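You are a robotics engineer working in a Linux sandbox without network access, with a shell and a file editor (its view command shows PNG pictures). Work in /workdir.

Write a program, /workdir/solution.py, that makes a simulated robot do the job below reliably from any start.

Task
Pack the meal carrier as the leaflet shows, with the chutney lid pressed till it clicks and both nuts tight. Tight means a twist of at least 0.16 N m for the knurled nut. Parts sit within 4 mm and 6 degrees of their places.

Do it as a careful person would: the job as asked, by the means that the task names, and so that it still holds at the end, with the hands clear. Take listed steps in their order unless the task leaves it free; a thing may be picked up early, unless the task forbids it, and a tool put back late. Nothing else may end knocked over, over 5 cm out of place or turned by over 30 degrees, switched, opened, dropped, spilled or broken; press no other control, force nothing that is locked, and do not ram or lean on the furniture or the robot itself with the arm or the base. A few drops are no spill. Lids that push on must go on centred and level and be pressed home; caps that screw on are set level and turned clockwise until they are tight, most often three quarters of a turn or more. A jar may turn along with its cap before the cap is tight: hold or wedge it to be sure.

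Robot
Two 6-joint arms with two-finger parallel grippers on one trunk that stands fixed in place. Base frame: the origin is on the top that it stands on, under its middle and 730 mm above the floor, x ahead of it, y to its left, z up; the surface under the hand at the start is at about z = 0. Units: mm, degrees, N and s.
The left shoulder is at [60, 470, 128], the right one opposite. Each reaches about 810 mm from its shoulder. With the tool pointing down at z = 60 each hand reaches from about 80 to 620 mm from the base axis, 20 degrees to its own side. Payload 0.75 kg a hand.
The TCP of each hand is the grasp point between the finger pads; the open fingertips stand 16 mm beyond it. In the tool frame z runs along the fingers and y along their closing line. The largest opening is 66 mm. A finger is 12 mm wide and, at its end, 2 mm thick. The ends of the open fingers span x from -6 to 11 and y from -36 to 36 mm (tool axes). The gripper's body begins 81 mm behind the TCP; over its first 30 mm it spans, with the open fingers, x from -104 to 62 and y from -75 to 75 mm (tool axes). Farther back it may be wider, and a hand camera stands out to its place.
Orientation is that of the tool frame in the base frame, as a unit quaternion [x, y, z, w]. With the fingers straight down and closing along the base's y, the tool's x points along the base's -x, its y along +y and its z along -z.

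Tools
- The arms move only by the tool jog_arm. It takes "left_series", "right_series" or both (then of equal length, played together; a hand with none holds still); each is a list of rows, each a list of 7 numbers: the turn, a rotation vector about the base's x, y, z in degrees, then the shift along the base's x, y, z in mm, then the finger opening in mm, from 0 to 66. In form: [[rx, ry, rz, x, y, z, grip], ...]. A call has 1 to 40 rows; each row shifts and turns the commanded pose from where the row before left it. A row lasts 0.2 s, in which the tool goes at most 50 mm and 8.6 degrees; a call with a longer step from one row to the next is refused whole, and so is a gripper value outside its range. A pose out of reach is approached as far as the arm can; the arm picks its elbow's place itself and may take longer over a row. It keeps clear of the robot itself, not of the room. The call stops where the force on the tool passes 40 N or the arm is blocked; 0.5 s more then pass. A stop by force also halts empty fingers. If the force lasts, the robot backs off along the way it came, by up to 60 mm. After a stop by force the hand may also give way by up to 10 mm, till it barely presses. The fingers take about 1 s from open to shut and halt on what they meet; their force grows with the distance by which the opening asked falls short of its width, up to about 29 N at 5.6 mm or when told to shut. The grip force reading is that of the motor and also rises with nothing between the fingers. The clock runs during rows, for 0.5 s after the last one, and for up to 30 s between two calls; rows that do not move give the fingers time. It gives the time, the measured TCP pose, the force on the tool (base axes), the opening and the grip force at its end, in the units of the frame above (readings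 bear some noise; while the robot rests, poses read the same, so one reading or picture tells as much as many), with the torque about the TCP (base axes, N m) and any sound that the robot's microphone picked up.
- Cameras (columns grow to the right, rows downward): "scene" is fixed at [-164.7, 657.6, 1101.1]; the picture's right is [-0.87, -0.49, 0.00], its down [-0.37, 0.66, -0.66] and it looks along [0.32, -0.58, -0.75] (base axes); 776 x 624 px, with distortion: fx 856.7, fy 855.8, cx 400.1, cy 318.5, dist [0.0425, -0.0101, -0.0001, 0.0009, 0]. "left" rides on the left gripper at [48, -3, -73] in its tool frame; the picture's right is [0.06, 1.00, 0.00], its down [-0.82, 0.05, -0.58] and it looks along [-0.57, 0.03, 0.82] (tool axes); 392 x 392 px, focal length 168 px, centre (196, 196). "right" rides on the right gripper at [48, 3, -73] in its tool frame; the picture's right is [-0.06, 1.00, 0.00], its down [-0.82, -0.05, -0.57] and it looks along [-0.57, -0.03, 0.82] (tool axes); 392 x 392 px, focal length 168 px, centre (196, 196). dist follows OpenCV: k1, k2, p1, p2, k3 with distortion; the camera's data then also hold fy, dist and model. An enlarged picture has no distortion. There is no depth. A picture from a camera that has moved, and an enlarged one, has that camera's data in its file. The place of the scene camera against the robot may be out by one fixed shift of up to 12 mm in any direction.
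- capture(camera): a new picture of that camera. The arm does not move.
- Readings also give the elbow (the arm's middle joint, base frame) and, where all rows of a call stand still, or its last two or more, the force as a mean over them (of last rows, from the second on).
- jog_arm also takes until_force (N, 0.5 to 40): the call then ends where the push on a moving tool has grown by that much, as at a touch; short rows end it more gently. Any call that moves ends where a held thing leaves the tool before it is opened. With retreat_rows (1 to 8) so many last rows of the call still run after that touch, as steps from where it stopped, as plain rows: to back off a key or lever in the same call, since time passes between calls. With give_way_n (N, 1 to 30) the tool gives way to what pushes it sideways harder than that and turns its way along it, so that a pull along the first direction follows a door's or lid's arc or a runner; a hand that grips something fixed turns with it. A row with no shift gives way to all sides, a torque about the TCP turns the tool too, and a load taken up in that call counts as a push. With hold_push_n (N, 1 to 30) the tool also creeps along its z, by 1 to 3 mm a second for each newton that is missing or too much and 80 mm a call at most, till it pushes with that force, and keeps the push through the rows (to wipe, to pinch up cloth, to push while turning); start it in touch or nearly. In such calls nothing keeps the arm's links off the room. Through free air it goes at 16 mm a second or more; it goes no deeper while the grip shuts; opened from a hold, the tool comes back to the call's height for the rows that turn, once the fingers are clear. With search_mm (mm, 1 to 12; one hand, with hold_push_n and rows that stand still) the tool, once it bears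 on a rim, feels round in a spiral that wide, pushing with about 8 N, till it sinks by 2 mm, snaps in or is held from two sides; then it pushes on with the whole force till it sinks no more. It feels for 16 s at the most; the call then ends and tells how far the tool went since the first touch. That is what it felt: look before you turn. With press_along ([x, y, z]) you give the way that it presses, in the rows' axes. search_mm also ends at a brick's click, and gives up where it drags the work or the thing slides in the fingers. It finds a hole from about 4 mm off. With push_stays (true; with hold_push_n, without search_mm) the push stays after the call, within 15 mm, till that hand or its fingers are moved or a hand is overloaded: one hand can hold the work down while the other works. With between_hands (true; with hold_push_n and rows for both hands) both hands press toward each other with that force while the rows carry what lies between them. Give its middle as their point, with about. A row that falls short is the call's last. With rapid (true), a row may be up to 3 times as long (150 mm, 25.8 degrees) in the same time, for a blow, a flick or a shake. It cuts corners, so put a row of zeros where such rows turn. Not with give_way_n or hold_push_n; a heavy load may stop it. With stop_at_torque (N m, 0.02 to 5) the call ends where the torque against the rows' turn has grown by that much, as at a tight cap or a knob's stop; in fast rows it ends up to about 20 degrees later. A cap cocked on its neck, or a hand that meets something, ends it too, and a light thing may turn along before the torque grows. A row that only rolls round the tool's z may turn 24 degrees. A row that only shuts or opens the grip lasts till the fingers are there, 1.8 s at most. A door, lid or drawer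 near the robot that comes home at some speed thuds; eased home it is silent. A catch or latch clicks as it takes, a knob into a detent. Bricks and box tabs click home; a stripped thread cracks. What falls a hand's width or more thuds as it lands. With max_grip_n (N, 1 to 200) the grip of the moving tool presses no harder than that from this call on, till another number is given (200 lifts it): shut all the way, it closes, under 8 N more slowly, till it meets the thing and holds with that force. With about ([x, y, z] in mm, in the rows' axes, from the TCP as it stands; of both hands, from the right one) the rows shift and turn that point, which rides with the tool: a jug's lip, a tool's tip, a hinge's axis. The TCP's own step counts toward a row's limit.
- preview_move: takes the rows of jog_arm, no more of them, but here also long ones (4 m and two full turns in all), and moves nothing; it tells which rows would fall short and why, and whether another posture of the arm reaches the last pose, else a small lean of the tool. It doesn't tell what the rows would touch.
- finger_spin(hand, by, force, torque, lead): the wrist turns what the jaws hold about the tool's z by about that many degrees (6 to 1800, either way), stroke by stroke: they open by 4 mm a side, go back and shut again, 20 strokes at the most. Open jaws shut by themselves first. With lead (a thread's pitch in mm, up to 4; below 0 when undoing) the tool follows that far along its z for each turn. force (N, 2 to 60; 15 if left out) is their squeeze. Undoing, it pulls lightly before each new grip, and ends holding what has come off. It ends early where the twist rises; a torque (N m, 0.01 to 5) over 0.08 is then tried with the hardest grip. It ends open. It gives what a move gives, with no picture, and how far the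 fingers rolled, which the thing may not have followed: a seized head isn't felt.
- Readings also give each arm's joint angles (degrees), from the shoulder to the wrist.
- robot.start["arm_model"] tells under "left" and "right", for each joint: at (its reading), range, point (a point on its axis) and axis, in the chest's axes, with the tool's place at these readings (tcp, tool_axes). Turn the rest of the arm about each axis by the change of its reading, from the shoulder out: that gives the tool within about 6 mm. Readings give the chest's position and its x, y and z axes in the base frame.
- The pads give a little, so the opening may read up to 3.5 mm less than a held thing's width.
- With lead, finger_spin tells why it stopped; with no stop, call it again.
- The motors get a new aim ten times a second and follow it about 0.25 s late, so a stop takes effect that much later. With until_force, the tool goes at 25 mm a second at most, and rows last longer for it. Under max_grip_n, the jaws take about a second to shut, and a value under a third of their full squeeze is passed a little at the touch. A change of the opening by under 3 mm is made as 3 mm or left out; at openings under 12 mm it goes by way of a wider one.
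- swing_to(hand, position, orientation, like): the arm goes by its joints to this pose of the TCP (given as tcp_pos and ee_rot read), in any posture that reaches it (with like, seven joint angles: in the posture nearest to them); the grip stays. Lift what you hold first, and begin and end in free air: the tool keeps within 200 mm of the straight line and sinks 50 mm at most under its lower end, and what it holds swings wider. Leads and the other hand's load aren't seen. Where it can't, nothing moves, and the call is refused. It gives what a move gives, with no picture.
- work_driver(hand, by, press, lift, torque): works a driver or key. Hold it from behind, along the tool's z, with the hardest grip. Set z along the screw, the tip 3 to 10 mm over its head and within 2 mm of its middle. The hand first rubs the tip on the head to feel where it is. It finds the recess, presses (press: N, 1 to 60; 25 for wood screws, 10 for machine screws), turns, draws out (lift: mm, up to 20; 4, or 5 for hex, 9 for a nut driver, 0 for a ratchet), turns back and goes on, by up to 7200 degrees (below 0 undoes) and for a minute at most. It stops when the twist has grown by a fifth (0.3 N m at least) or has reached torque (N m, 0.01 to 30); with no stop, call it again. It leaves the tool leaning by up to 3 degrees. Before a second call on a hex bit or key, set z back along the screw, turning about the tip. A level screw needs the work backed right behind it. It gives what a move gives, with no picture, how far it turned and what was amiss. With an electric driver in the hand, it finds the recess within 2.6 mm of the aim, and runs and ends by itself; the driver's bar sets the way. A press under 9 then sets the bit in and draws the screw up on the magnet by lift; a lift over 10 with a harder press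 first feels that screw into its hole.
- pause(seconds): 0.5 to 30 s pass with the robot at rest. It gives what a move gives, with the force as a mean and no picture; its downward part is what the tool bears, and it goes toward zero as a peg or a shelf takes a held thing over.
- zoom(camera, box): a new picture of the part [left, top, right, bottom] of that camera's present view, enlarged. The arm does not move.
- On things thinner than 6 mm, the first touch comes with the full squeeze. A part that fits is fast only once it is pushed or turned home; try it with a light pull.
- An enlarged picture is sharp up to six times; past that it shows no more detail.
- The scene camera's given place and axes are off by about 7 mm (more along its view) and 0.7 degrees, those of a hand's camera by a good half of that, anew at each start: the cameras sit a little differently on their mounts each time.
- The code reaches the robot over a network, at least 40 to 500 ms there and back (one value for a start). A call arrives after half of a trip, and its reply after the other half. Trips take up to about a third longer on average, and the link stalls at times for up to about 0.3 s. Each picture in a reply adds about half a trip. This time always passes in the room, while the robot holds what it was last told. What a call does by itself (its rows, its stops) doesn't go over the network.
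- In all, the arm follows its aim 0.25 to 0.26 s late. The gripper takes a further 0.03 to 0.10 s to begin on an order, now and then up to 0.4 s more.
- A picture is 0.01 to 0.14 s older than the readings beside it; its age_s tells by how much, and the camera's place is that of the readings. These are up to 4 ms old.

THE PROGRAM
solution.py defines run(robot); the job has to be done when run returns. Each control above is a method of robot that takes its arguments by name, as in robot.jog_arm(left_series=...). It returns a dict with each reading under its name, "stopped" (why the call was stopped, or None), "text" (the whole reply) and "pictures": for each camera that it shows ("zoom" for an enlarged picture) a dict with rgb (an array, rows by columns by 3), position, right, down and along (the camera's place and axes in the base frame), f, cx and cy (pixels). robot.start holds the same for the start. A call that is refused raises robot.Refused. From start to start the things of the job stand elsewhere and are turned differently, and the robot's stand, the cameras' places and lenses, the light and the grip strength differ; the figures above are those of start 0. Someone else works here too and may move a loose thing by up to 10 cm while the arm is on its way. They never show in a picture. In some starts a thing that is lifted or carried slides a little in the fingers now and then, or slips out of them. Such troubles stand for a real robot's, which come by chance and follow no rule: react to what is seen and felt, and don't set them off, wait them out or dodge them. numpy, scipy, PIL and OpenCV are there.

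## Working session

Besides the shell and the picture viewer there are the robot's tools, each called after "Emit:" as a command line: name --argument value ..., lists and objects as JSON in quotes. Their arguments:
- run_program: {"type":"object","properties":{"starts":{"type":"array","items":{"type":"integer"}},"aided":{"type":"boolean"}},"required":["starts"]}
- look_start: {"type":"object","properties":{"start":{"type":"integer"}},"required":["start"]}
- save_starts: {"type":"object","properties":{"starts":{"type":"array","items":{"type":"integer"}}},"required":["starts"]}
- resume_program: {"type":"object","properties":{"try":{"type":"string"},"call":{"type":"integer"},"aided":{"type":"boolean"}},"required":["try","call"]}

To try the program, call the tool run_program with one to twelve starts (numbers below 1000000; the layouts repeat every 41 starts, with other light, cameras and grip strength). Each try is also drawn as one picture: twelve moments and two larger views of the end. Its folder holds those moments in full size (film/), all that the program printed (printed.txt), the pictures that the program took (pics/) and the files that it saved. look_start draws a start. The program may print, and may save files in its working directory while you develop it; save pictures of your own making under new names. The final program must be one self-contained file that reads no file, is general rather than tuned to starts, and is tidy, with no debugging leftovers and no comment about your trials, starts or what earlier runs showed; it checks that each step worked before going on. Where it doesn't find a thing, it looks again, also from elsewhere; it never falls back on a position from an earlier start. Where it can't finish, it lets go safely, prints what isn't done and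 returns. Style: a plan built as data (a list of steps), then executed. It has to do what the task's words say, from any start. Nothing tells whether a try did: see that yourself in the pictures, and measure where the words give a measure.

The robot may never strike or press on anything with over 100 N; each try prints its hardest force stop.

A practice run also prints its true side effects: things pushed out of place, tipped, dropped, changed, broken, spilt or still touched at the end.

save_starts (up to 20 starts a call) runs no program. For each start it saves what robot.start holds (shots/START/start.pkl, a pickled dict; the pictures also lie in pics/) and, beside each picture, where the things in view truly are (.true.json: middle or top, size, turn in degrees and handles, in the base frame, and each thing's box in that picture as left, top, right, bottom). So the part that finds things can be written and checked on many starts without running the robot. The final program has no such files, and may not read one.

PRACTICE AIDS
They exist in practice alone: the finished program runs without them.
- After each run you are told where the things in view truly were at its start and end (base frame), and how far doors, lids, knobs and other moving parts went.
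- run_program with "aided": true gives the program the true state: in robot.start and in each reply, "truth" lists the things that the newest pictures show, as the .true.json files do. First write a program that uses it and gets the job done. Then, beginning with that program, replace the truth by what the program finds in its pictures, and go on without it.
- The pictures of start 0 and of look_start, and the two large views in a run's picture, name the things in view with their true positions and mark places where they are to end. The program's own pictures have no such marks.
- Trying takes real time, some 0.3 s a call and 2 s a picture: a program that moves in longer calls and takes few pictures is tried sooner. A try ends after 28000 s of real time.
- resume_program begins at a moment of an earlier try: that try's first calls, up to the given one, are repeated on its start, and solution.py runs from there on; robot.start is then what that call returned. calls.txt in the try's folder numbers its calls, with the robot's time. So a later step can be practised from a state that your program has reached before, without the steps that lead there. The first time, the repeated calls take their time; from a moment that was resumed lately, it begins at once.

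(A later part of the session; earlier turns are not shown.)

```bash
cd /workdir && ./build.sh final && wc solution.py && awk 'length>120' solution.py | wc -l && grep -n -i -E "truth|open\(|pickle|log\(|debug|start [0-9]|run [0-9]|trial" solution.py; python -m pyflakes solution.py 2>&1 | head; cat src/30_vision.py
```

```text
 1654 10121 82384 solution.py
0
569:    light = np.log(cv2.GaussianBlur(mean.max(2), (0, 0), 1) + 8)
python3.13: No module named pyflakes
# ---------------------------------------------------------------- fitting the parts' edges to pictures

SHADE = 0.227  # the power of the light in which edges in the shade count about as much as bright ones


class View:
    """A picture and the place of its camera (x right, y down, z along its view)."""

    def __init__(self, picture, place, angles=None):
        self.rgb, self.pose, self.angles = picture["rgb"], place, angles
        self.focal, self.centre = picture["f"], np.array([picture["cx"], picture["cy"]])
        self.size = np.array(self.rgb.shape[1::-1])
        self.light = (self.rgb.astype(np.float32) + 4) ** 2.2  # in this scale, blur leaves an edge in its place
        self.image = 16 * self.light ** SHADE
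        self.clear = np.ones(self.rgb.shape[:2], np.uint8)
        self.maps = {}
        self.gx, self.gy = self.slopes(0.8)
        self.grain = max(1.0, float(np.percentile(np.sqrt((self.gx ** 2 + self.gy ** 2).sum(2)), 30)))

    def slopes(self, blur):
        smooth = cv2.GaussianBlur(self.image, (0, 0), blur)
        return [cv2.Sobel(smooth, -1, *order, ksize=1) / 2 for order in ((1, 0), (0, 1))]

    @property
    def eye(self):
        return self.pose[:3, 3]

    def project(self, points):
        local = apply(inv(self.pose), points)
        return local[..., :2] / np.maximum(local[..., 2:], 1.0) * self.focal + self.centre, local[..., 2]

    def shows(self, pixels, border=3):
        inside = ((pixels > border) & (pixels < self.size - border)).all(-1)
        at = np.clip(pixels, 0, self.size - 1).astype(int)
        return inside & (self.clear[at[..., 1], at[..., 0]] > 0)

    def edge_map(self, blur):
        """Sharp edges (not soft shadows), thinned, as (cos, sin) of twice their direction, spread by blur pixels."""
        if 0 not in self.maps:
            xx, yy, xy = (self.gx ** 2).sum(2), (self.gy ** 2).sum(2), (self.gx * self.gy).sum(2)
            slope, double = np.hypot(xx - yy, 2 * xy) ** 0.5, np.arctan2(2 * xy, xx - yy)
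            v, u = np.indices(slope.shape, np.float32)
            du, dv = np.cos(double / 2), np.sin(double / 2)
            crest = np.all([slope >= cv2.remap(slope, u + s * du, v + s * dv, cv2.INTER_LINEAR) for s in (1, -1)], 0)
            power = np.maximum(slope - norm(np.dstack(self.slopes(3.5)), axis=2), 0) ** 2
            weight = crest * self.clear * power / (power + (2.5 * self.grain) ** 2)
            self.maps[0] = np.dstack([weight * np.cos(double), weight * np.sin(double)]).astype(np.float32)
        if blur not in self.maps:
            spread = cv2.GaussianBlur(self.maps[0], (0, 0), blur) * np.float32(2.5 * blur)
            self.maps[blur] = spread / np.maximum(1, norm(spread, axis=2, keepdims=True))
        return self.maps[blur]

    def edge_score(self, pixels, normals, blur):
        """How well each row of pixels lies on edges that have these normals, summed over the row."""
        double = np.c_[normals[:, 0] ** 2 - normals[:, 1] ** 2, 2 * normals[:, 0] * normals[:, 1]]
        found = cv2.remap(self.edge_map(blur), np.float32(pixels - 0.5), None, cv2.INTER_LINEAR)
        return found.reshape(len(pixels), -1) @ double.astype(np.float32).ravel()

    def nearest_edges(self, pixels, normals, reach):
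        """For each pixel, the offset along its normal to the likeliest edge, and that edge's weight."""
        steps = np.arange(-2 * reach - 2.5, 2 * reach + 2.6, 0.5)
        line = pixels[:, None] + steps[None, :, None] * normals[:, None] - 0.5
        tangents = normals[:, None, ::-1] * [-1, 1]
        profile = np.mean([cv2.remap(self.light, (line + k * tangents).astype(np.float32), None, cv2.INTER_LINEAR,
                                     borderMode=cv2.BORDER_REPLICATE) for k in (-1.2, 0, 1.2)], axis=0)
        scale = 32 * SHADE * profile.mean(1, keepdims=True) ** (SHADE - 1)
        slope = norm(scale * gaussian_filter1d(profile, 1.1, axis=1, order=1), axis=2)
        before, here, after = slope[:, 2:-4], slope[:, 3:-3], slope[:, 4:-2]
        strength = here ** 2 / (here ** 2 + (3 * self.grain) ** 2) * ((here >= before) & (here > after))
        best = (strength * np.sqrt(here) * np.exp(-0.5 * (steps[3:-3] / reach) ** 2)).argmax(1)
        pick = np.arange(len(best)), best
        bend = np.minimum(before[pick] - 2 * here[pick] + after[pick], -1e-6)
        return steps[3:-3][best] + np.clip(0.25 * (before[pick] - after[pick]) / bend, -0.3, 0.3), strength[pick]


class Freedom:
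    """A way in which some parts or views may be off together: turns about origin and shifts, with their spread."""

    def __init__(self, bodies, origin, degrees=0.0, mm=0.0):
        spread = np.r_[np.radians(np.broadcast_to(degrees, 3)), np.broadcast_to(mm, 3)]
        self.bodies, self.origin = list(bodies), np.array(origin, float)
        self.basis = np.diag(spread)[:, spread > 0]

    def times(self, factor):
        wider = copy.copy(self)
        wider.basis = factor * self.basis
        return wider


def sliding(bodies, degrees, mm):
    """The freedom of things that stand on the table."""
    return Freedom(bodies, bodies[0].pose[:3, 3], (0, 0, degrees), (mm, mm, 0))


class Fit:
    """Moves parts and views within their freedoms until the parts' edges lie on those in the pictures."""

    def __init__(self, views, parts, freedoms, screens=()):
        self.views, self.parts, self.freedoms, self.screens = views, parts, freedoms, [*parts, *screens]
        ends = np.cumsum([f.basis.shape[1] for f in freedoms])
        self.slices = [slice(end - f.basis.shape[1], end) for f, end in zip(freedoms, ends)]
        self.first = {body: body.pose for f in freedoms for body in f.bodies}
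        self.sighted, self.sights = dict(self.first), {}
        self.state = np.zeros(ends[-1])
        self.information = np.eye(ends[-1])
        self.support, self.count = {}, {}

    def place(self, state):
        self.state = state
        for body, first in self.first.items():
            body.pose = first
        for freedom, part in zip(self.freedoms, self.slices):
            motion = twist(freedom.basis @ state[part], freedom.origin)
            for body in freedom.bodies:
                body.pose = motion @ body.pose

    def visible(self, spacing):
        """Per view and part: the edge points and tangents that it shows, in the part's frame."""
        if any(norm(difference(body.pose, old) * [100, 100, 100, 1, 1, 1]) > 3 for body, old in self.sighted.items()):
            self.sighted, self.sights = {body: body.pose for body in self.first}, {}
        if spacing not in self.sights:
            self.sights[spacing] = []
            for view in self.views:
                found = [part.edges(view.eye, spacing * norm(part.pose[:3, 3] + 15 * Z - view.eye) / view.focal)
                         for part in self.parts]
                points, tangents = (np.vstack(each) for each in zip(*found))
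                owner = np.repeat(np.arange(len(found)), [len(each[0]) for each in found])
                pixels, depth = view.project(points)
                length = norm(view.project(points + 0.01 * tangents)[0] - pixels, axis=1) * depth / (0.01 * view.focal)
                thinned = np.diff(np.cumsum(np.clip(1.6 * length, 0, 1)) // 1, prepend=0) > 0
                keep = view.shows(pixels) & (depth > 15) & (length > 0.2) & thinned
                for screen in self.screens:
                    keep[keep] = ~screen.hides(points[keep], view.eye)
                for index, part in enumerate(self.parts):
                    own = keep & (owner == index)
                    if own.sum() >= 4:
                        local = apply(inv(part.pose), points[own]), tangents[own] @ part.pose[:3, :3]
                        self.sights[spacing].append((view, part, *local))
        return self.sights[spacing]

    def samples(self, spacing=3.0):
        """Per view and part: its visible edge pixels, their normals, and how the state moves them."""
        for view, part, points, tangents in self.visible(spacing):
            points = apply(part.pose, points)
            pixels, depth = view.project(points)
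            rays = (pixels - view.centre) / view.focal
            by_point = (view.pose[:3, :2].T - rays[:, :, None] * view.pose[:3, 2]) * (view.focal / depth)[:, None, None]
            ahead = np.einsum("nij,nj->ni", by_point, tangents @ part.pose[:3, :3].T)
            by_state = np.zeros((len(points), 2, len(self.state)))
            for freedom, columns in zip(self.freedoms, self.slices):
                sign = (part in freedom.bodies) - (view in freedom.bodies)
                if sign:
                    by_twist = np.concatenate([np.cross((points - freedom.origin)[:, None], by_point), by_point], 2)
                    by_state[:, :, columns] = sign * by_twist @ freedom.basis
            yield view, part, pixels, ahead[:, ::-1] * [-1, 1] / norm(ahead, axis=1)[:, None], by_state

    def solve(self, rounds=3):
        """The best of several searches, and of the first guess, each one refined."""
        def merit():
            return self.quality() - 0.003 * self.state @ self.state, self.state

        found = [self.refine() and merit()]
        for seed in range(rounds):
            self.place(max(found, key=lambda entry: entry[0])[1] if seed % 2 else 0 * self.state)
            found.append(self.search(seed).refine() and merit())
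        self.place(max(found, key=lambda entry: entry[0])[1])
        return self.refine((1.0, 0.8))

    def search(self, seed=0, tries=2500):
        """Tries many states, narrowing in on the best; for errors beyond the reach of refine."""
        rng = np.random.default_rng(seed)
        samples = [sample for sample in self.samples(5.0) if sample[4].any()]
        if not samples:
            return self
        moves = np.vstack([s[4].reshape(-1, len(self.state)) for s in samples])
        gains, axes = np.linalg.eigh(moves.T @ moves / len(moves) * 2)
        gains = np.sqrt(np.maximum(gains, 1e-9))
        blurs = [b for b in (12, 8, 5, 3, 2, 1.3, 1) if b < max(gains.max() / 3, 2.1)]
        states = rng.normal(size=(tries, len(gains))) * 1.2 * np.minimum(1, gains / blurs[0]) @ axes.T
        states[0] = 0
        for blur in blurs:
            score = -1.0 * ((states + self.state) ** 2).sum(1)
            for view, _, pixels, normals, by_state in samples:
                shifts = np.float32(states) @ np.float32(by_state).reshape(-1, len(gains)).T
                score += view.edge_score(np.float32(pixels) + shifts.reshape(tries, -1, 2), normals, blur)
            ranked = states[np.argsort(-score)[:tries // 3]]
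            spots, free, best = ranked @ axes * gains, np.ones(len(ranked), bool), []
            while len(best) < 40 and free.any():
                best.append(ranked[free.argmax()])
                free &= norm(spots - spots[free.argmax()], axis=1) > 1.2 * blur
            parents = np.r_[np.arange(len(best)), (len(best) * rng.random(tries - len(best)) ** 2).astype(int)]
            jitter = rng.normal(size=states.shape) * np.minimum(0.5, 0.7 * blur / gains) @ axes.T
            jitter[:len(best)] = 0
            states = np.array(best)[parents] + jitter
        self.place(self.state + best[0])
        return self

    def refine(self, reaches=(2.0, 1.5, 1.0, 1.0, 0.8)):
        for reach in reaches:
            self.information, pull = np.eye(len(self.state)), -self.state
            self.support, self.count = {}, {}
            for view, part, pixels, normals, by_state in self.samples():
                miss, weight = view.nearest_edges(pixels, normals, reach)
                self.support[view, part] = float(np.mean((abs(miss) < 1) * weight))
                self.count[view, part] = len(miss)
                weight = weight / (1 + (miss / (0.7 * reach)) ** 2) ** 2 / reach ** 2
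                slope = np.einsum("ni,nik->nk", normals, by_state)
                self.information = self.information + slope.T @ (weight[:, None] * slope)
                pull = pull + slope.T @ (weight * miss)
            self.place(self.state + np.linalg.solve(self.information, pull))
        return self

    def quality(self, part=None, view=None):
        """The share of the visible edges that were found in the pictures."""
        keys = [key for key in self.count if view in (None, key[0]) and part in (None, key[1])]
        return sum(self.support[key] * self.count[key] for key in keys) / (sum(self.count[key] for key in keys) + 3)


def fitted(views, parts, freedoms, screens=()):
    """A solved fit; where it is poor, one with three times the freedom if that is clearly better."""
    fit = Fit(views, parts, freedoms, screens).solve()
    if fit.quality() < 0.65:
        wide = Fit(views, parts, [freedom.times(3) for freedom in freedoms], screens).solve()
        if wide.quality() > fit.quality() + 0.08:
            return wide
        fit.place(fit.state)
    return fit


def measure(across, own, stack, part, pads, leeway):
    """Fits two hands' views to the carrier's stack, and the part to both; pads is where the own hand holds it."""
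    held = pads is not None
    watcher = Freedom([across], 100 * Z, (0.3, 0.3, 1), (3, 3, 2))
    worker = Freedom([own, part] if held else [own], 100 * Z, (0.3, 0.3, 1), (3, 3, 2))
    loose = Freedom([part], pads if held else part.pose[:3, 3], leeway, leeway)
    views, parts = [across, own], [*stack, part]
    fitted([across], stack, [watcher], [part])
    if held:
        Fit([own], [part], [loose.times(0.6)], stack).solve()
    for _ in range(2):
        fitted(views if held else [own], parts if held else stack, [worker], [] if held else [part])
        fitted(views, [part], [loose], stack)
        find_ears(views, part, stack)
        play = [sliding([each], 0.3, 0.4) for each in stack[1:]]
        fit = Fit(views, parts, [watcher, worker, loose, *play]).refine()
        if fit.quality(part, across) > 0.6:
            break
    for each in stack[1:]:
        if 0.15 < fit.quality(each) < 0.5:
            Fit(views, [each], [sliding([each], 0.7, 1.2)], [other for other in parts if other is not each]).solve(1)
    return fit


def camera_pose(picture):
    axes = np.c_[picture["right"], picture["down"], picture["along"]]
    return pose(Rotation.from_matrix(axes).as_matrix(), picture["position"])


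class Fingers:
    """The straight outlines of a hand's two fingers, as its own camera sees them (tool frame)."""

    TIP = ((8.4, -0.35, 16), (-1.2, -0.35, 16))
    INNER = ((-1.2, -0.35, 16), (-17.8, 4.2, -30))
    OUTER = ((8.4, 1.2, 16), (18.1, 20.0, -30))

    def __init__(self, opening, place=np.eye(4)):
        self.opening, self.pose = opening, place

    def spread(self, points, side):
        return (np.array(points, float) + [0, self.opening / 2, 0]) * [1, side, 1]

    def edges(self, eye=None, step=None):
        lines = [(self.spread(line, side), count) for side in (1, -1)
                 for line, count in ((self.TIP, 8), (self.INNER, 25), (self.OUTER, 25))]
        points = np.vstack([a + np.linspace(0.1, 0.9, n)[:, None] * (b - a) for (a, b), n in lines])
        tangents = np.vstack([np.tile((b - a) / norm(b - a), (n, 1)) for (a, b), n in lines])
        return apply(self.pose, points), tangents @ self.pose[:3, :3].T

    def hides(self, points, eye):
        return np.zeros(len(points), bool)

    def mask(self, view):
        """Marks the pixels that the fingers cover in the hand's own picture."""
        blade = [*self.TIP, (8.4, 1.2, 16), (-27, 6, -75), (-27, 28, -75), (18.1, 20, -30), (22, 28, -48)]
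        knuckle = [(15, 2, -25), (18, 20, -30), (29, 3, -44), (29, 27, -44), (25, 3, -60), (25, 27, -60), (-25, 6, -75)]
        for side in (1, -1):
            for corners in (blade, knuckle):
                pixels = view.project(apply(self.pose, self.spread(corners, side)))[0]
                hull = cv2.convexHull(np.clip(pixels, -20000, 20000).astype(np.int32))
                cv2.fillConvexPoly(view.clear, hull, 0)
        view.clear = cv2.erode(view.clear, np.ones((7, 7), np.uint8))


def find_mount(pictures, nominal, opening):
    """Where a hand's camera truly sits on the tool, from its dark fingers against the mean of several backgrounds."""
    mean = np.mean([np.float32(picture["rgb"]) ** 2.2 for picture in pictures], axis=0) ** (1 / 2.2)
    view, fingers = View({**pictures[0], "rgb": mean}, nominal), Fingers(opening)
    points, tangents = fingers.edges()
    pixels = view.project(points)[0]
    normals = (view.project(points + 0.01 * tangents)[0] - pixels)[:, ::-1] * [-1, 1]
    normals /= norm(normals, axis=1)[:, None]
    for side, rows in zip((1, -1), np.split(np.arange(len(points)), 2)):
        inside = view.project(fingers.spread([(2, 6, -5)], side))[0]
        normals[rows] *= np.sign(((pixels[rows] - inside) * normals[rows]).sum(1))[:, None]
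    light = np.log(cv2.GaussianBlur(mean.max(2), (0, 0), 1) + 8)
    best = np.zeros(3)
    for step, reach in ((1.5, 12), (0.4, 5)):
        offsets = best + step * (np.indices([2 * reach + 1] * 3).reshape(3, -1).T - reach)
        tried = view.project(points - offsets[:, None])[0]
        outer, inner = (cv2.remap(light, (tried + k * normals).astype(np.float32), None, cv2.INTER_LINEAR,
                                  borderMode=cv2.BORDER_REPLICATE) for k in (2 + step, -2 - step))
        best = offsets[np.clip(outer - inner, -1, 1).sum(1).argmax()]
    view.pose = shift(*best) @ nominal
    Fit([view], [fingers], [Freedom([view], view.eye, 0.25, 5)]).refine()
    return view.pose
```

```bash
cd /workdir && cat src/35_detect.py
```

```text
# ---------------------------------------------------------------- finding a part anywhere on the table

COLOURS = {  # the lowest and the highest hue, saturation and value
    "blue": ((195, 0.15, 0.2), (260, 1, 1)),
    "yellow": ((37, 0.5, 0.5), (65, 1, 1)),
    "red": ((-20, 0.3, 0.3), (17, 1, 1)),
    "green": ((55, 0.3, 0.1), (130, 1, 0.7)),
    "orange": ((14, 0.62, 0.5), (36, 1, 1)),
    "white": ((-60, 0, 0.55), (300, 0.32, 1)),
    "grey": ((-60, 0, 0.15), (300, 0.38, 1)),
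    "black": ((-60, 0, 0), (300, 0.6, 0.35)),
    "light": ((-60, 0, 0.27), (300, 1, 1)),
    "wood": ((15, 0.28, 0.3), (55, 0.8, 1)),
}
MARKS = {  # circles on and round each part, as radius, height and colour
    "frame": [(35, PLATE, "grey"), (70, 0, "wood")],
    "rice tin": [(50.7, TIN_HEIGHT, "blue")],
    "lentil tin": [(50.7, TIN_HEIGHT, "yellow")],
    "date tin": [(50.7, TIN_HEIGHT, "red")],
    "chutney pot": [(6, 19, "green")],
    "chutney lid": [(10, CAP_TOP, "orange")],
    "carrier lid": [(40, 3, "white")],
    "handle": [(3, 44, "black"), (35, 0, "light")],
    "nut": [(9, 15, "black"), (25, 0, "light")],
    "spoon": [(14, 0, "grey")],
    "lying handle": [(3, 11, "black"), (22, 0, "light")],
    "lying spoon": [(25, 0, "light")],
    "nut on edge": [(3, 22, "black"), (28, 0, "light")],
    "upturned nut": [(9, 11, "black"), (25, 0, "light")],
    "chutney lid on edge": [(3, 30, "orange")],
    "upturned chutney lid": [(16, 9, "orange")],
}
FIRST_TURNS = {"frame": range(0, 360, 12), "handle": range(0, 180, 8), "spoon": range(-180, 0, 45),
               "lying handle": range(0, 360, 8), "lying spoon": range(0, 360, 8),
               "nut on edge": range(0, 360, 20), "chutney lid on edge": range(0, 360, 20)}
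DISCS = ("chutney pot", "chutney lid", "nut", "upturned nut", "upturned chutney lid")
EARED = ("rice tin", "lentil tin", "date tin", "carrier lid")
SEEN, LIKELY, FAINT = 0.5, 0.45, 0.3  # shares of a part's edges that a picture shows
CONVINCING = 30  # the evidence from which on a part counts as found


def with_stand(part):
    return [part, Part("spoon stand", part.pose)] if part.kind == "spoon" else [part]


def askew(parts):
    """The freedom of things that may have come to rest on the rim of a tray."""
    return Freedom(parts, parts[0].pose[:3, 3], (6, 6, 2), (2, 2, 4))


def colour_share(views, spots, radius, height, colour):
    """For each spot, how much of a circle round it has this colour."""
    t = np.radians(np.arange(0, 360, 30))
    points = spots[:, None] + np.c_[radius * np.cos(t), radius * np.sin(t), height + 0 * t]
    hits, count = 0, 3
    for view in views:
        hsv = cv2.cvtColor(np.float32(view.rgb) / 255, cv2.COLOR_RGB2HSV)
        hsv[..., 0] = (hsv[..., 0] + 60) % 360 - 60
        matches = cv2.dilate(cv2.inRange(hsv, *COLOURS[colour]), np.ones((3, 3), np.uint8))
        pixels, depth = view.project(points)
        shown = view.shows(pixels) & (depth > 15)
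        found = cv2.remap(matches, np.float32(pixels - 0.5), None, cv2.INTER_NEAREST)
        hits, count = hits + (shown & (found > 0)).sum(1), count + shown.sum(1)
    return hits / count


def scan(views, part, shifts, mm):
    """How well the part's edges lie on those in the views, to within mm, at each of these shifts."""
    score, group = np.zeros(len(shifts)), with_stand(part)
    for view in views:
        points, tangents = (np.vstack(each) for each in zip(*[each.edges(view.eye, 1.5 * mm) for each in group]))
        shown = ~np.any([each.hides(points, view.eye) for each in group], axis=0)
        pixels, depth = view.project(points[shown])
        ahead = view.project(points[shown] + 0.01 * tangents[shown])[0] - pixels
        if depth.min() > 15:
            normals = ahead[:, ::-1] * [-1, 1] / np.maximum(norm(ahead, axis=1), 1e-9)[:, None]
            blur = int(np.clip(0.7 * mm * view.focal / np.median(depth) + 0.5, 1, 8))
            score += view.edge_score(view.project(points[shown] + shifts[:, None])[0], normals, blur)
    return score


def best_place(views, part, spots, attitudes, mm):
    """The best score among these spots and the part's poses over them, and the pose that has it."""
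    found, middle = [], spots.mean(0)
    for attitude in attitudes:
        score = scan(views, part.at(shift(*middle) @ attitude), spots - middle, mm)
        found.append((score.max(), shift(*spots[score.argmax()]) @ attitude))
    return max(found, key=lambda entry: entry[0])


def turned(yaws):
    return [turn(Z, yaw) for yaw in yaws]


def resting(part, attitude):
    """The part's pose with this attitude and its lowest point at height 0."""
    return shift(z=-part.at(attitude).outline()[:, 2].min()) @ attitude


def propped(part, yaw):
    """The poses of a part that has one side up on something."""
    return [resting(part, turn(side[:3, 0], degrees) @ turn(Z, yaw))
            for degrees, step in ((12, 45), (24, 30), (36, 30)) for side in turned(range(0, 360, step))]


def around(place, mm, step=4):
    return place[:3, 3] + np.mgrid[-mm:mm + 1:step, -mm:mm + 1:step, 0:1].reshape(3, -1).T


def find_ears(views, part, screens):
    """Turns a round part about its axis, where its ears show clearly better at another turn."""
    def tried(place):
        twin = part.at(place)
        return Fit(views, [twin], [sliding([twin], 2, 0.5)], screens).refine().quality(), twin.pose

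    if part.kind in EARED and (before := tried(part.pose)[0]) < 0.78:
        attitudes = [pose(part.pose[:3, :3]) @ each for each in turned(range(-90, 90, 3))]
        quality, place = tried(best_place(views, part, around(part.pose, 0), attitudes, 2)[1])
        if quality > before + 0.06:
            part.pose = place


def search(views, part, spots, others, yaws=None, least=LIKELY):
    """Looks for a part at these spots and turns; where the views show enough of its edges, sets its pose."""
    first = turned(FIRST_TURNS.get(part.kind, [0]) if yaws is None else yaws)
    cells = np.unique(spots // 70, axis=0, return_inverse=True)[1].ravel()
    found = sorted((best_place(views, part, spots[cells == n], first, 3) for n in set(cells)), key=lambda f: -f[0])
    best = 0.0
    for place in [place for score, place in found[:3] if score > 0.6 * found[0][0]]:
        if part.kind not in DISCS:
            one_sided = part.kind == "frame" or part.kind in FALLS
            turns = yaw_of(place) + np.arange(-12, 13, 3) if one_sided else range(-180, 0, 3)
            place = best_place(views, part, around(place, 4, 2), turned(turns), 2)[1]
        group = with_stand(part.at(place))
        freedom = askew(group) if part.kind in FALLS else sliding(group, 2, 2)
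        quality = Fit(views, group, [freedom], others).solve(1).quality()
        if quality > max(best + 0.05, least):
            best, part.pose = quality, group[0].pose
    return best > 0


def detect(views, part, others, sign, least=LIKELY):
    """Searches the free room on one side of the table for a part, where the colours allow it."""
    x, y = np.mgrid[90:530:4, -130:500:4].reshape(2, -1)
    spots = np.c_[x, sign * y, np.full(len(x), 0 if part.kind == "frame" else TRAY_FLOOR)]
    for other in others:
        spots = spots[~other.covers(spots, 8)]
    for mark in MARKS[part.kind]:
        spots = spots[colour_share(views, spots, *mark) > 0.4]
        if not len(spots):
            return False
    return search(views, part, spots, others, least=least)


def evidence(views, part, place, others):
    """Fits a part that is near a place to two close views; the more of its edges they show, the higher."""
    guesses, best = [part.pose] if search(views[:1], part, around(place, 44), others) else [], 0
    if part.kind in THREADED:
        guesses.append(best_place(views, part, around(place, 36), propped(part, yaw_of(place)), 3)[1])
    for guess in guesses:
        both, group = [views[0], copy.copy(views[1])], with_stand(part.at(guess))
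        fit = Fit(both, group, [askew(group), Freedom(both[1:], place[:3, 3], 0, 1)], others).solve()
        score, found = (fit.quality() - SEEN) * sum(fit.count.values()), group[0].pose
        if score > best:
            best, part.pose = score, upright(found[:3, 3], yaw_of(found)) if tilt_of(found) < 2.5 else found
    return best
```

Emit:
run_program --starts '[20,21,22,23,24,25,26,27,28,29]'

```text
start 20: the program ran to its end; ended at 1339 s after 607 calls; force stops 0; side effects: none; picture: runs/028_start20/film.png
truly, at the start (base frame, mm): meal carrier frame middle [354.0, -68.0, 84.0], turned -82.0 degrees; rice meal tin middle [241.0, 234.0, 25.0], turned -87.0 degrees; lentil meal tin middle [231.0, -366.0, 25.0], turned -95.0 degrees; date meal tin middle [391.0, 242.0, 25.0], turned -87.0 degrees; chutney pot middle [318.0, 103.0, 17.0], turned -87.0 degrees; meal carrier lid middle [365.0, -377.0, 12.0], turned -95.0 degrees; carrying handle middle [460.0, -370.0, 28.0], turned -95.0 degrees; carrier spoon middle [423.0, 103.0, 67.0], turned -87.0 degrees; chutney lid middle [219.0, 97.0, 12.0], turned -87.0 degrees; knurled nut middle [247.0, -232.0, 12.0], turned -95.0 degrees; knurled nut middle [346.0, -240.0, 12.0], turned -95.0 degrees; meal tin tray middle [318.0, 203.0, 17.0], turned -87.0 degrees; carrier parts tray middle [328.0, -339.0, 6.0], turned -95.0 degrees; meal carrier leaflet middle [629.0, -30.0, 133.0], turned -92.0 degrees
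truly, at the end (base frame, mm): meal carrier frame middle [224.0, -32.0, 84.0], turned -179.0 degrees; rice meal tin middle [223.0, -45.0, 26.0], turned 1.0 degrees; lentil meal tin middle [225.0, -44.0, 68.0], turned -179.0 degrees; date meal tin middle [224.0, -45.0, 110.0], turned 2.0 degrees; meal carrier lid middle [224.0, -45.0, 139.0], turned 1.0 degrees; carrying handle middle [224.0, -46.0, 171.0], turned -179.0 degrees; carrier spoon middle [222.0, 27.0, 68.0], turned -180.0 degrees; knurled nut middle [296.0, -44.0, 160.0], turned 155.0 degrees; knurled nut middle [152.0, -47.0, 160.0], turned -116.0 degrees; meal tin tray middle [318.0, 203.0, 17.0], turned -87.0 degrees; carrier parts tray middle [328.0, -339.0, 6.0], turned -95.0 degrees
The meal carrier is packed.

start 21: the program ran to its end; ended at 1171 s after 585 calls; force stops 0; side effects: none; picture: runs/028_start21/film.png
truly, at the start (base frame, mm): meal carrier frame middle [369.0, -50.0, 84.0], turned -105.0 degrees; rice meal tin middle [251.0, 248.0, 25.0], turned -91.0 degrees; lentil meal tin middle [248.0, -351.0, 25.0], turned -91.0 degrees; date meal tin middle [401.0, 245.0, 25.0], turned -91.0 degrees; chutney pot middle [318.0, 112.0, 17.0], turned -91.0 degrees; meal carrier lid middle [382.0, -353.0, 12.0], turned -91.0 degrees; carrying handle middle [476.0, -339.0, 28.0], turned -91.0 degrees; carrier spoon middle [423.0, 104.0, 67.0], turned -91.0 degrees; chutney lid middle [218.0, 114.0, 12.0], turned -91.0 degrees; knurled nut middle [254.0, -216.0, 12.0], turned -91.0 degrees; knurled nut middle [354.0, -217.0, 12.0], turned -91.0 degrees; carrier parts tray middle [342.0, -317.0, 6.0], turned -91.0 degrees; meal tin tray middle [325.0, 212.0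, 17.0], turned -91.0 degrees; meal carrier leaflet middle [634.0, -59.0, 133.0], turned -90.0 degrees
truly, at the end (base frame, mm): meal carrier frame middle [235.0, -31.0, 84.0], turned 179.0 degrees; rice meal tin middle [235.0, -44.0, 26.0], turned -1.0 degrees; lentil meal tin middle [235.0, -44.0, 68.0], turned 178.0 degrees; date meal tin middle [234.0, -45.0, 110.0], turned -1.0 degrees; meal carrier lid middle [236.0, -45.0, 139.0], turned -1.0 degrees; carrying handle middle [235.0, -44.0, 171.0], turned 179.0 degrees; carrier spoon middle [237.0, 27.0, 68.0], turned 178.0 degrees; knurled nut middle [307.0, -46.0, 160.0], turned -141.0 degrees; knurled nut middle [163.0, -43.0, 160.0], turned -113.0 degrees; meal tin tray middle [325.0, 212.0, 17.0], turned -91.0 degrees; carrier parts tray middle [342.0, -317.0, 6.0], turned -91.0 degrees
The meal carrier is packed.

start 22: the program ran to its end; ended at 1128 s after 617 calls; force stops 0; side effects: none; picture: runs/028_start22/film.png
truly, at the start (base frame, mm): meal carrier frame middle [357.0, -62.0, 84.0], turned -98.0 degrees; rice meal tin middle [241.0, 246.0, 25.0], turned -92.0 degrees; lentil meal tin middle [241.0, -356.0, 25.0], turned -91.0 degrees; date meal tin middle [391.0, 239.0, 25.0], turned -92.0 degrees; chutney pot middle [305.0, 108.0, 17.0], turned -92.0 degrees; meal carrier lid middle [375.0, -359.0, 12.0], turned -91.0 degrees; carrying handle middle [470.0, -346.0, 28.0], turned -91.0 degrees; carrier spoon middle [410.0, 98.0, 67.0], turned -92.0 degrees; chutney lid middle [205.0, 112.0, 12.0], turned -92.0 degrees; knurled nut middle [248.0, -222.0, 12.0], turned -91.0 degrees; knurled nut middle [348.0, -223.0, 12.0], turned -91.0 degrees; meal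 tin tray middle [314.0, 207.0, 17.0], turned -92.0 degrees; carrier parts tray middle [336.0, -323.0, 6.0], turned -91.0 degrees; meal carrier leaflet middle [624.0, -56.0, 133.0], turned -87.0 degrees
truly, at the end (base frame, mm): meal carrier frame middle [228.0, -27.0, 84.0], turned 179.0 degrees; rice meal tin middle [227.0, -40.0, 26.0], turned -1.0 degrees; lentil meal tin middle [227.0, -41.0, 68.0], turned 179.0 degrees; date meal tin middle [228.0, -42.0, 110.0], turned -1.0 degrees; meal carrier lid middle [229.0, -41.0, 139.0], turned -1.0 degrees; carrying handle middle [228.0, -40.0, 171.0], turned 179.0 degrees; carrier spoon middle [229.0, 32.0, 68.0], turned 179.0 degrees; knurled nut middle [300.0, -42.0, 160.0], turned -143.0 degrees; knurled nut middle [156.0, -40.0, 160.0], turned -114.0 degrees; meal tin tray middle [314.0, 207.0, 17.0], turned -92.0 degrees; carrier parts tray middle [336.0, -323.0, 6.0], turned -91.0 degrees
The meal carrier is packed.

start 23: the program ran to its end; ended at 1123 s after 581 calls; force stops 0; side effects: none; picture: runs/028_start23/film.png
truly, at the start (base frame, mm): meal carrier frame middle [347.0, -62.0, 84.0], turned -81.0 degrees; rice meal tin middle [246.0, 247.0, 25.0], turned -86.0 degrees; lentil meal tin middle [244.0, -364.0, 25.0], turned -91.0 degrees; date meal tin middle [396.0, 258.0, 25.0], turned -86.0 degrees; chutney pot middle [325.0, 118.0, 17.0], turned -86.0 degrees; meal carrier lid middle [378.0, -367.0, 12.0], turned -91.0 degrees; carrying handle middle [472.0, -355.0, 28.0], turned -91.0 degrees; carrier spoon middle [430.0, 120.0, 67.0], turned -86.0 degrees; chutney lid middle [225.0, 111.0, 12.0], turned -86.0 degrees; knurled nut middle [251.0, -229.0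, 12.0], turned -91.0 degrees; knurled nut middle [351.0, -232.0, 12.0], turned -91.0 degrees; meal tin tray middle [323.0, 218.0, 17.0], turned -86.0 degrees; carrier parts tray middle [339.0, -331.0, 6.0], turned -91.0 degrees; meal carrier leaflet middle [618.0, -85.0, 133.0], turned -91.0 degrees
truly, at the end (base frame, mm): meal carrier frame middle [228.0, -29.0, 84.0], turned 179.0 degrees; rice meal tin middle [227.0, -41.0, 26.0], turned -1.0 degrees; lentil meal tin middle [227.0, -42.0, 68.0], turned 179.0 degrees; date meal tin middle [227.0, -42.0, 110.0], turned -1.0 degrees; meal carrier lid middle [229.0, -42.0, 139.0], turned 0.0 degrees; carrying handle middle [228.0, -42.0, 171.0], turned 179.0 degrees; carrier spoon middle [228.0, 30.0, 68.0], turned 179.0 degrees; knurled nut middle [299.0, -43.0, 160.0], turned -145.0 degrees; knurled nut middle [155.0, -41.0, 160.0], turned -111.0 degrees; meal tin tray middle [323.0, 218.0, 17.0], turned -86.0 degrees; carrier parts tray middle [339.0, -331.0, 6.0], turned -91.0 degrees; meal carrier leaflet middle [618.0, -85.0, 133.0], turned -91.0 degrees
The meal carrier is packed.

start 24: the program ran to its end; ended at 1377 s after 759 calls; force stops 1, the hardest at 42 N; side effects: none; picture: runs/028_start24/film.png
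truly, at the start (base frame, mm): meal carrier frame middle [355.0, -66.0, 84.0], turned -70.0 degrees; rice meal tin middle [263.0, 245.0, 25.0], turned -93.0 degrees; lentil meal tin middle [246.0, -375.0, 25.0], turned -90.0 degrees; date meal tin middle [413.0, 237.0, 25.0], turned -93.0 degrees; chutney pot middle [326.0, 107.0, 17.0], turned -93.0 degrees; meal carrier lid middle [380.0, -375.0, 12.0], turned -90.0 degrees; carrying handle middle [474.0, -360.0, 28.0], turned -90.0 degrees; carrier spoon middle [430.0, 96.0, 67.0], turned -93.0 degrees; chutney lid middle [226.0, 112.0, 12.0], turned -93.0 degrees; knurled nut middle [250.0, -240.0, 12.0], turned -90.0 degrees; knurled nut middle [350.0, -240.0, 12.0], turned -90.0 degrees; meal tin tray middle [336.0, 206.0, 17.0], turned -93.0 degrees; carrier parts tray middle [340.0, -340.0, 6.0], turned -90.0 degrees; meal carrier leaflet middle [620.0, -39.0, 133.0], turned -88.0 degrees
truly, at the end (base frame, mm): meal carrier frame middle [228.0, -26.0, 84.0], turned 178.0 degrees; rice meal tin middle [226.0, -39.0, 26.0], turned -1.0 degrees; lentil meal tin middle [227.0, -40.0, 68.0], turned 178.0 degrees; date meal tin middle [228.0, -40.0, 110.0], turned -2.0 degrees; meal carrier lid middle [226.0, -40.0, 139.0], turned -2.0 degrees; carrying handle middle [227.0, -40.0, 171.0], turned 179.0 degrees; carrier spoon middle [229.0, 32.0, 68.0], turned -179.0 degrees; knurled nut middle [155.0, -38.0, 160.0], turned -150.0 degrees; knurled nut middle [299.0, -42.0, 160.0], turned -115.0 degrees; meal tin tray middle [335.0, 207.0, 17.0], turned -93.0 degrees; carrier parts tray middle [356.0, -315.0, 6.0], turned -93.0 degrees
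put on second nut: the right arm was stopped (stopped in row 4 (right hand): the force on the tool passed its limit at 42 N (the readings are from after the stop); the commanded pose is now the measured one)
The meal carrier is packed.

start 25: the program ran to its end; ended at 1022 s after 615 calls; force stops 0; side effects: none; picture: runs/028_start25/film.png
truly, at the start (base frame, mm): meal carrier frame middle [354.0, -67.0, 84.0], turned -105.0 degrees; rice meal tin middle [268.0, 239.0, 25.0], turned -93.0 degrees; lentil meal tin middle [246.0, -375.0, 25.0], turned -90.0 degrees; date meal tin middle [418.0, 232.0, 25.0], turned -93.0 degrees; chutney pot middle [332.0, 101.0, 17.0], turned -93.0 degrees; meal carrier lid middle [380.0, -375.0, 12.0], turned -90.0 degrees; carrying handle middle [474.0, -360.0, 28.0], turned -90.0 degrees; carrier spoon middle [436.0, 91.0, 67.0], turned -93.0 degrees; chutney lid middle [232.0, 106.0, 12.0], turned -93.0 degrees; knurled nut middle [250.0, -240.0, 12.0], turned -90.0 degrees; knurled nut middle [350.0, -240.0, 12.0], turned -90.0 degrees; carrier parts tray middle [340.0, -340.0, 6.0], turned -90.0 degrees; meal tin tray middle [342.0, 201.0, 17.0], turned -93.0 degrees
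truly, at the end (base frame, mm): meal carrier frame middle [237.0, -40.0, 84.0], turned 178.0 degrees; rice meal tin middle [236.0, -55.0, 26.0], turned -1.0 degrees; lentil meal tin middle [237.0, -54.0, 68.0], turned 178.0 degrees; date meal tin middle [237.0, -54.0, 110.0], turned -2.0 degrees; meal carrier lid middle [236.0, -53.0, 139.0], turned -1.0 degrees; carrying handle middle [237.0, -53.0, 171.0], turned 178.0 degrees; carrier spoon middle [239.0, 18.0, 68.0], turned 177.0 degrees; knurled nut middle [309.0, -56.0, 160.0], turned -142.0 degrees; knurled nut middle [165.0, -52.0, 160.0], turned -110.0 degrees; meal tin tray middle [342.0, 201.0, 17.0], turned -93.0 degrees; carrier parts tray middle [340.0, -340.0, 6.0], turned -90.0 degrees; meal carrier leaflet middle [623.0, -69.0, 133.0], turned -90.0 degrees
The meal carrier is packed.

start 26: the program ran to its end; ended at 1138 s after 611 calls; force stops 0; side effects: none; picture: runs/028_start26/film.png
truly, at the start (base frame, mm): meal carrier frame middle [347.0, -65.0, 84.0], turned -101.0 degrees; rice meal tin middle [222.0, 240.0, 25.0], turned -81.0 degrees; lentil meal tin middle [241.0, -369.0, 25.0], turned -90.0 degrees; date meal tin middle [370.0, 264.0, 25.0], turned -81.0 degrees; chutney pot middle [313.0, 118.0, 17.0], turned -81.0 degrees; meal carrier lid middle [375.0, -369.0, 12.0], turned -90.0 degrees; carrying handle middle [469.0, -354.0, 28.0], turned -90.0 degrees; carrier spoon middle [417.0, 130.0, 67.0], turned -81.0 degrees; chutney lid middle [214.0, 102.0, 12.0], turned -81.0 degrees; knurled nut middle [245.0, -234.0, 12.0], turned -90.0 degrees; knurled nut middle [345.0, -234.0, 12.0], turned -90.0 degrees; carrier parts tray middle [335.0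, -334.0, 6.0], turned -90.0 degrees; meal carrier leaflet middle [612.0, -62.0, 133.0], turned -92.0 degrees
truly, at the end (base frame, mm): meal carrier frame middle [237.0, -27.0, 84.0], turned -178.0 degrees; rice meal tin middle [237.0, -40.0, 26.0], turned 2.0 degrees; lentil meal tin middle [237.0, -40.0, 68.0], turned -179.0 degrees; date meal tin middle [237.0, -41.0, 110.0], turned 2.0 degrees; meal carrier lid middle [237.0, -40.0, 139.0], turned 2.0 degrees; carrying handle middle [238.0, -41.0, 171.0], turned -179.0 degrees; carrier spoon middle [235.0, 32.0, 68.0], turned -175.0 degrees; knurled nut middle [309.0, -38.0, 160.0], turned -139.0 degrees; knurled nut middle [165.0, -43.0, 160.0], turned -109.0 degrees; meal tin tray middle [302.0, 217.0, 17.0], turned -81.0 degrees; carrier parts tray middle [335.0, -334.0, 6.0], turned -90.0 degrees; meal carrier leaflet middle [612.0, -62.0, 133.0], turned -92.0 degrees
The meal carrier is packed.

start 27: the program ran to its end; ended at 1183 s after 602 calls; force stops 0; side effects: none; picture: runs/028_start27/film.png
truly, at the start (base frame, mm): meal carrier frame middle [355.0, -17.0, 84.0], turned -92.0 degrees; rice meal tin middle [265.0, 305.0, 25.0], turned -90.0 degrees; lentil meal tin middle [249.0, -322.0, 25.0], turned -90.0 degrees; date meal tin middle [415.0, 305.0, 25.0], turned -90.0 degrees; chutney pot middle [335.0, 170.0, 17.0], turned -90.0 degrees; meal carrier lid middle [383.0, -322.0, 12.0], turned -90.0 degrees; carrying handle middle [477.0, -307.0, 28.0], turned -90.0 degrees; carrier spoon middle [440.0, 165.0, 67.0], turned -90.0 degrees; chutney lid middle [235.0, 170.0, 12.0], turned -90.0 degrees; knurled nut middle [253.0, -187.0, 12.0], turned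 -90.0 degrees; knurled nut middle [353.0, -187.0, 12.0], turned -90.0 degrees; carrier parts tray middle [343.0, -287.0, 6.0], turned -90.0 degrees; meal carrier leaflet middle [615.0, 25.0, 133.0], turned -91.0 degrees; meal tin tray middle [340.0, 270.0, 17.0], turned -90.0 degrees
truly, at the end (base frame, mm): meal carrier frame middle [228.0, -26.0, 84.0], turned -180.0 degrees; rice meal tin middle [227.0, -39.0, 26.0], turned 0.0 degrees; lentil meal tin middle [228.0, -39.0, 68.0], turned -180.0 degrees; date meal tin middle [228.0, -40.0, 110.0], turned 0.0 degrees; meal carrier lid middle [229.0, -39.0, 139.0], turned 0.0 degrees; carrying handle middle [228.0, -40.0, 171.0], turned -180.0 degrees; carrier spoon middle [228.0, 33.0, 68.0], turned 179.0 degrees; knurled nut middle [156.0, -40.0, 160.0], turned -119.0 degrees; knurled nut middle [300.0, -39.0, 160.0], turned -93.0 degrees; carrier parts tray middle [343.0, -287.0, 6.0], turned -90.0 degrees; meal tin tray middle [340.0, 270.0, 17.0], turned -90.0 degrees; meal carrier leaflet middle [615.0, 25.0, 133.0], turned -91.0 degrees
The meal carrier is packed.

start 28: the program ran to its end; ended at 1021 s after 605 calls; force stops 0; side effects: none; picture: runs/028_start28/film.png
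truly, at the start (base frame, mm): meal carrier frame middle [370.0, -63.0, 84.0], turned -111.0 degrees; rice meal tin middle [265.0, 255.0, 25.0], turned -90.0 degrees; lentil meal tin middle [246.0, -375.0, 25.0], turned -90.0 degrees; date meal tin middle [415.0, 255.0, 25.0], turned -90.0 degrees; chutney pot middle [335.0, 120.0, 17.0], turned -90.0 degrees; meal carrier lid middle [380.0, -375.0, 12.0], turned -90.0 degrees; carrying handle middle [474.0, -360.0, 28.0], turned -90.0 degrees; carrier spoon middle [440.0, 115.0, 67.0], turned -90.0 degrees; chutney lid middle [235.0, 120.0, 12.0], turned -90.0 degrees; knurled nut middle [250.0, -240.0, 12.0], turned -90.0 degrees; knurled nut middle [350.0, -240.0, 12.0], turned -90.0 degrees; carrier parts tray middle [340.0, -340.0, 6.0], turned -90.0 degrees; meal tin tray middle [340.0, 220.0, 17.0], turned -90.0 degrees
truly, at the end (base frame, mm): meal carrier frame middle [220.0, -28.0, 84.0], turned 179.0 degrees; rice meal tin middle [219.0, -40.0, 26.0], turned -1.0 degrees; lentil meal tin middle [219.0, -42.0, 68.0], turned 179.0 degrees; date meal tin middle [220.0, -42.0, 110.0], turned -1.0 degrees; meal carrier lid middle [221.0, -41.0, 139.0], turned -1.0 degrees; carrying handle middle [221.0, -41.0, 171.0], turned 179.0 degrees; carrier spoon middle [220.0, 31.0, 68.0], turned 177.0 degrees; knurled nut middle [292.0, -43.0, 160.0], turned 160.0 degrees; knurled nut middle [148.0, -40.0, 160.0], turned -113.0 degrees; meal tin tray middle [340.0, 220.0, 17.0], turned -90.0 degrees; carrier parts tray middle [340.0, -340.0, 6.0], turned -90.0 degrees
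put on lentil tin: the right arm was stopped (stopped in row 6 (right hand): the held thing left the tool; the commanded pose is now the measured one)
The meal carrier is packed.

start 29: the program ran to its end; ended at 1035 s after 588 calls; force stops 0; side effects: none; picture: runs/028_start29/film.png
truly, at the start (base frame, mm): meal carrier frame middle [372.0, -59.0, 84.0], turned -112.0 degrees; rice meal tin middle [262.0, 245.0, 25.0], turned -92.0 degrees; lentil meal tin middle [246.0, -375.0, 25.0], turned -90.0 degrees; date meal tin middle [412.0, 241.0, 25.0], turned -92.0 degrees; chutney pot middle [328.0, 109.0, 17.0], turned -92.0 degrees; meal carrier lid middle [380.0, -375.0, 12.0], turned -90.0 degrees; carrying handle middle [474.0, -360.0, 28.0], turned -90.0 degrees; carrier spoon middle [433.0, 101.0, 67.0], turned -92.0 degrees; chutney lid middle [228.0, 111.0, 12.0], turned -92.0 degrees; knurled nut middle [250.0, -240.0, 12.0], turned -90.0 degrees; knurled nut middle [350.0, -240.0, 12.0], turned -90.0 degrees; carrier parts tray middle [340.0, -340.0, 6.0], turned -90.0 degrees; meal tin tray middle [336.0, 208.0, 17.0], turned -92.0 degrees; meal carrier leaflet middle [612.0, -77.0, 133.0], turned -89.0 degrees
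truly, at the end (base frame, mm): meal carrier frame middle [225.0, -32.0, 84.0], turned -179.0 degrees; rice meal tin middle [225.0, -46.0, 26.0], turned 1.0 degrees; lentil meal tin middle [225.0, -46.0, 68.0], turned -179.0 degrees; date meal tin middle [225.0, -46.0, 110.0], turned 1.0 degrees; meal carrier lid middle [226.0, -46.0, 139.0], turned 1.0 degrees; carrying handle middle [225.0, -45.0, 171.0], turned -179.0 degrees; carrier spoon middle [224.0, 28.0, 68.0], turned -180.0 degrees; knurled nut middle [298.0, -44.0, 160.0], turned -138.0 degrees; knurled nut middle [154.0, -47.0, 160.0], turned -109.0 degrees; meal tin tray middle [336.0, 208.0, 17.0], turned -92.0 degrees; carrier parts tray middle [340.0, -340.0, 6.0], turned -90.0 degrees; meal carrier leaflet middle [612.0, -77.0, 133.0], turned -89.0 degrees
The meal carrier is packed.
```

```bash
cd /workdir && cp solution.py /tmp/solution_028.py && cp -r src /tmp/src_028; ls runs/028_start24 runs/028_start24/film | head -40; ls runs/028_start24/pics | wc -l; head -5 runs/028_start24/calls.txt | cut -c1-300; grep -n -i -E "force|stopped|heard" runs/028_start24/calls.txt | cut -c1-300 | tail -20
```

```text
runs/028_start24:
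calls.txt
film
film.png
pics
printed.txt
solution.py

runs/028_start24/film:
00_0s.png
01_52s.png
02_112s.png
03_170s.png
04_245s.png
05_348s.png
06_432s.png
07_605s.png
08_830s.png
09_1079s.png
10_1197s.png
11_1377s.png
502
1 3.1 s jog_arm
2 3.2 s capture
3 6.5 s jog_arm
4 6.7 s capture
5 13.3 s jog_arm
```

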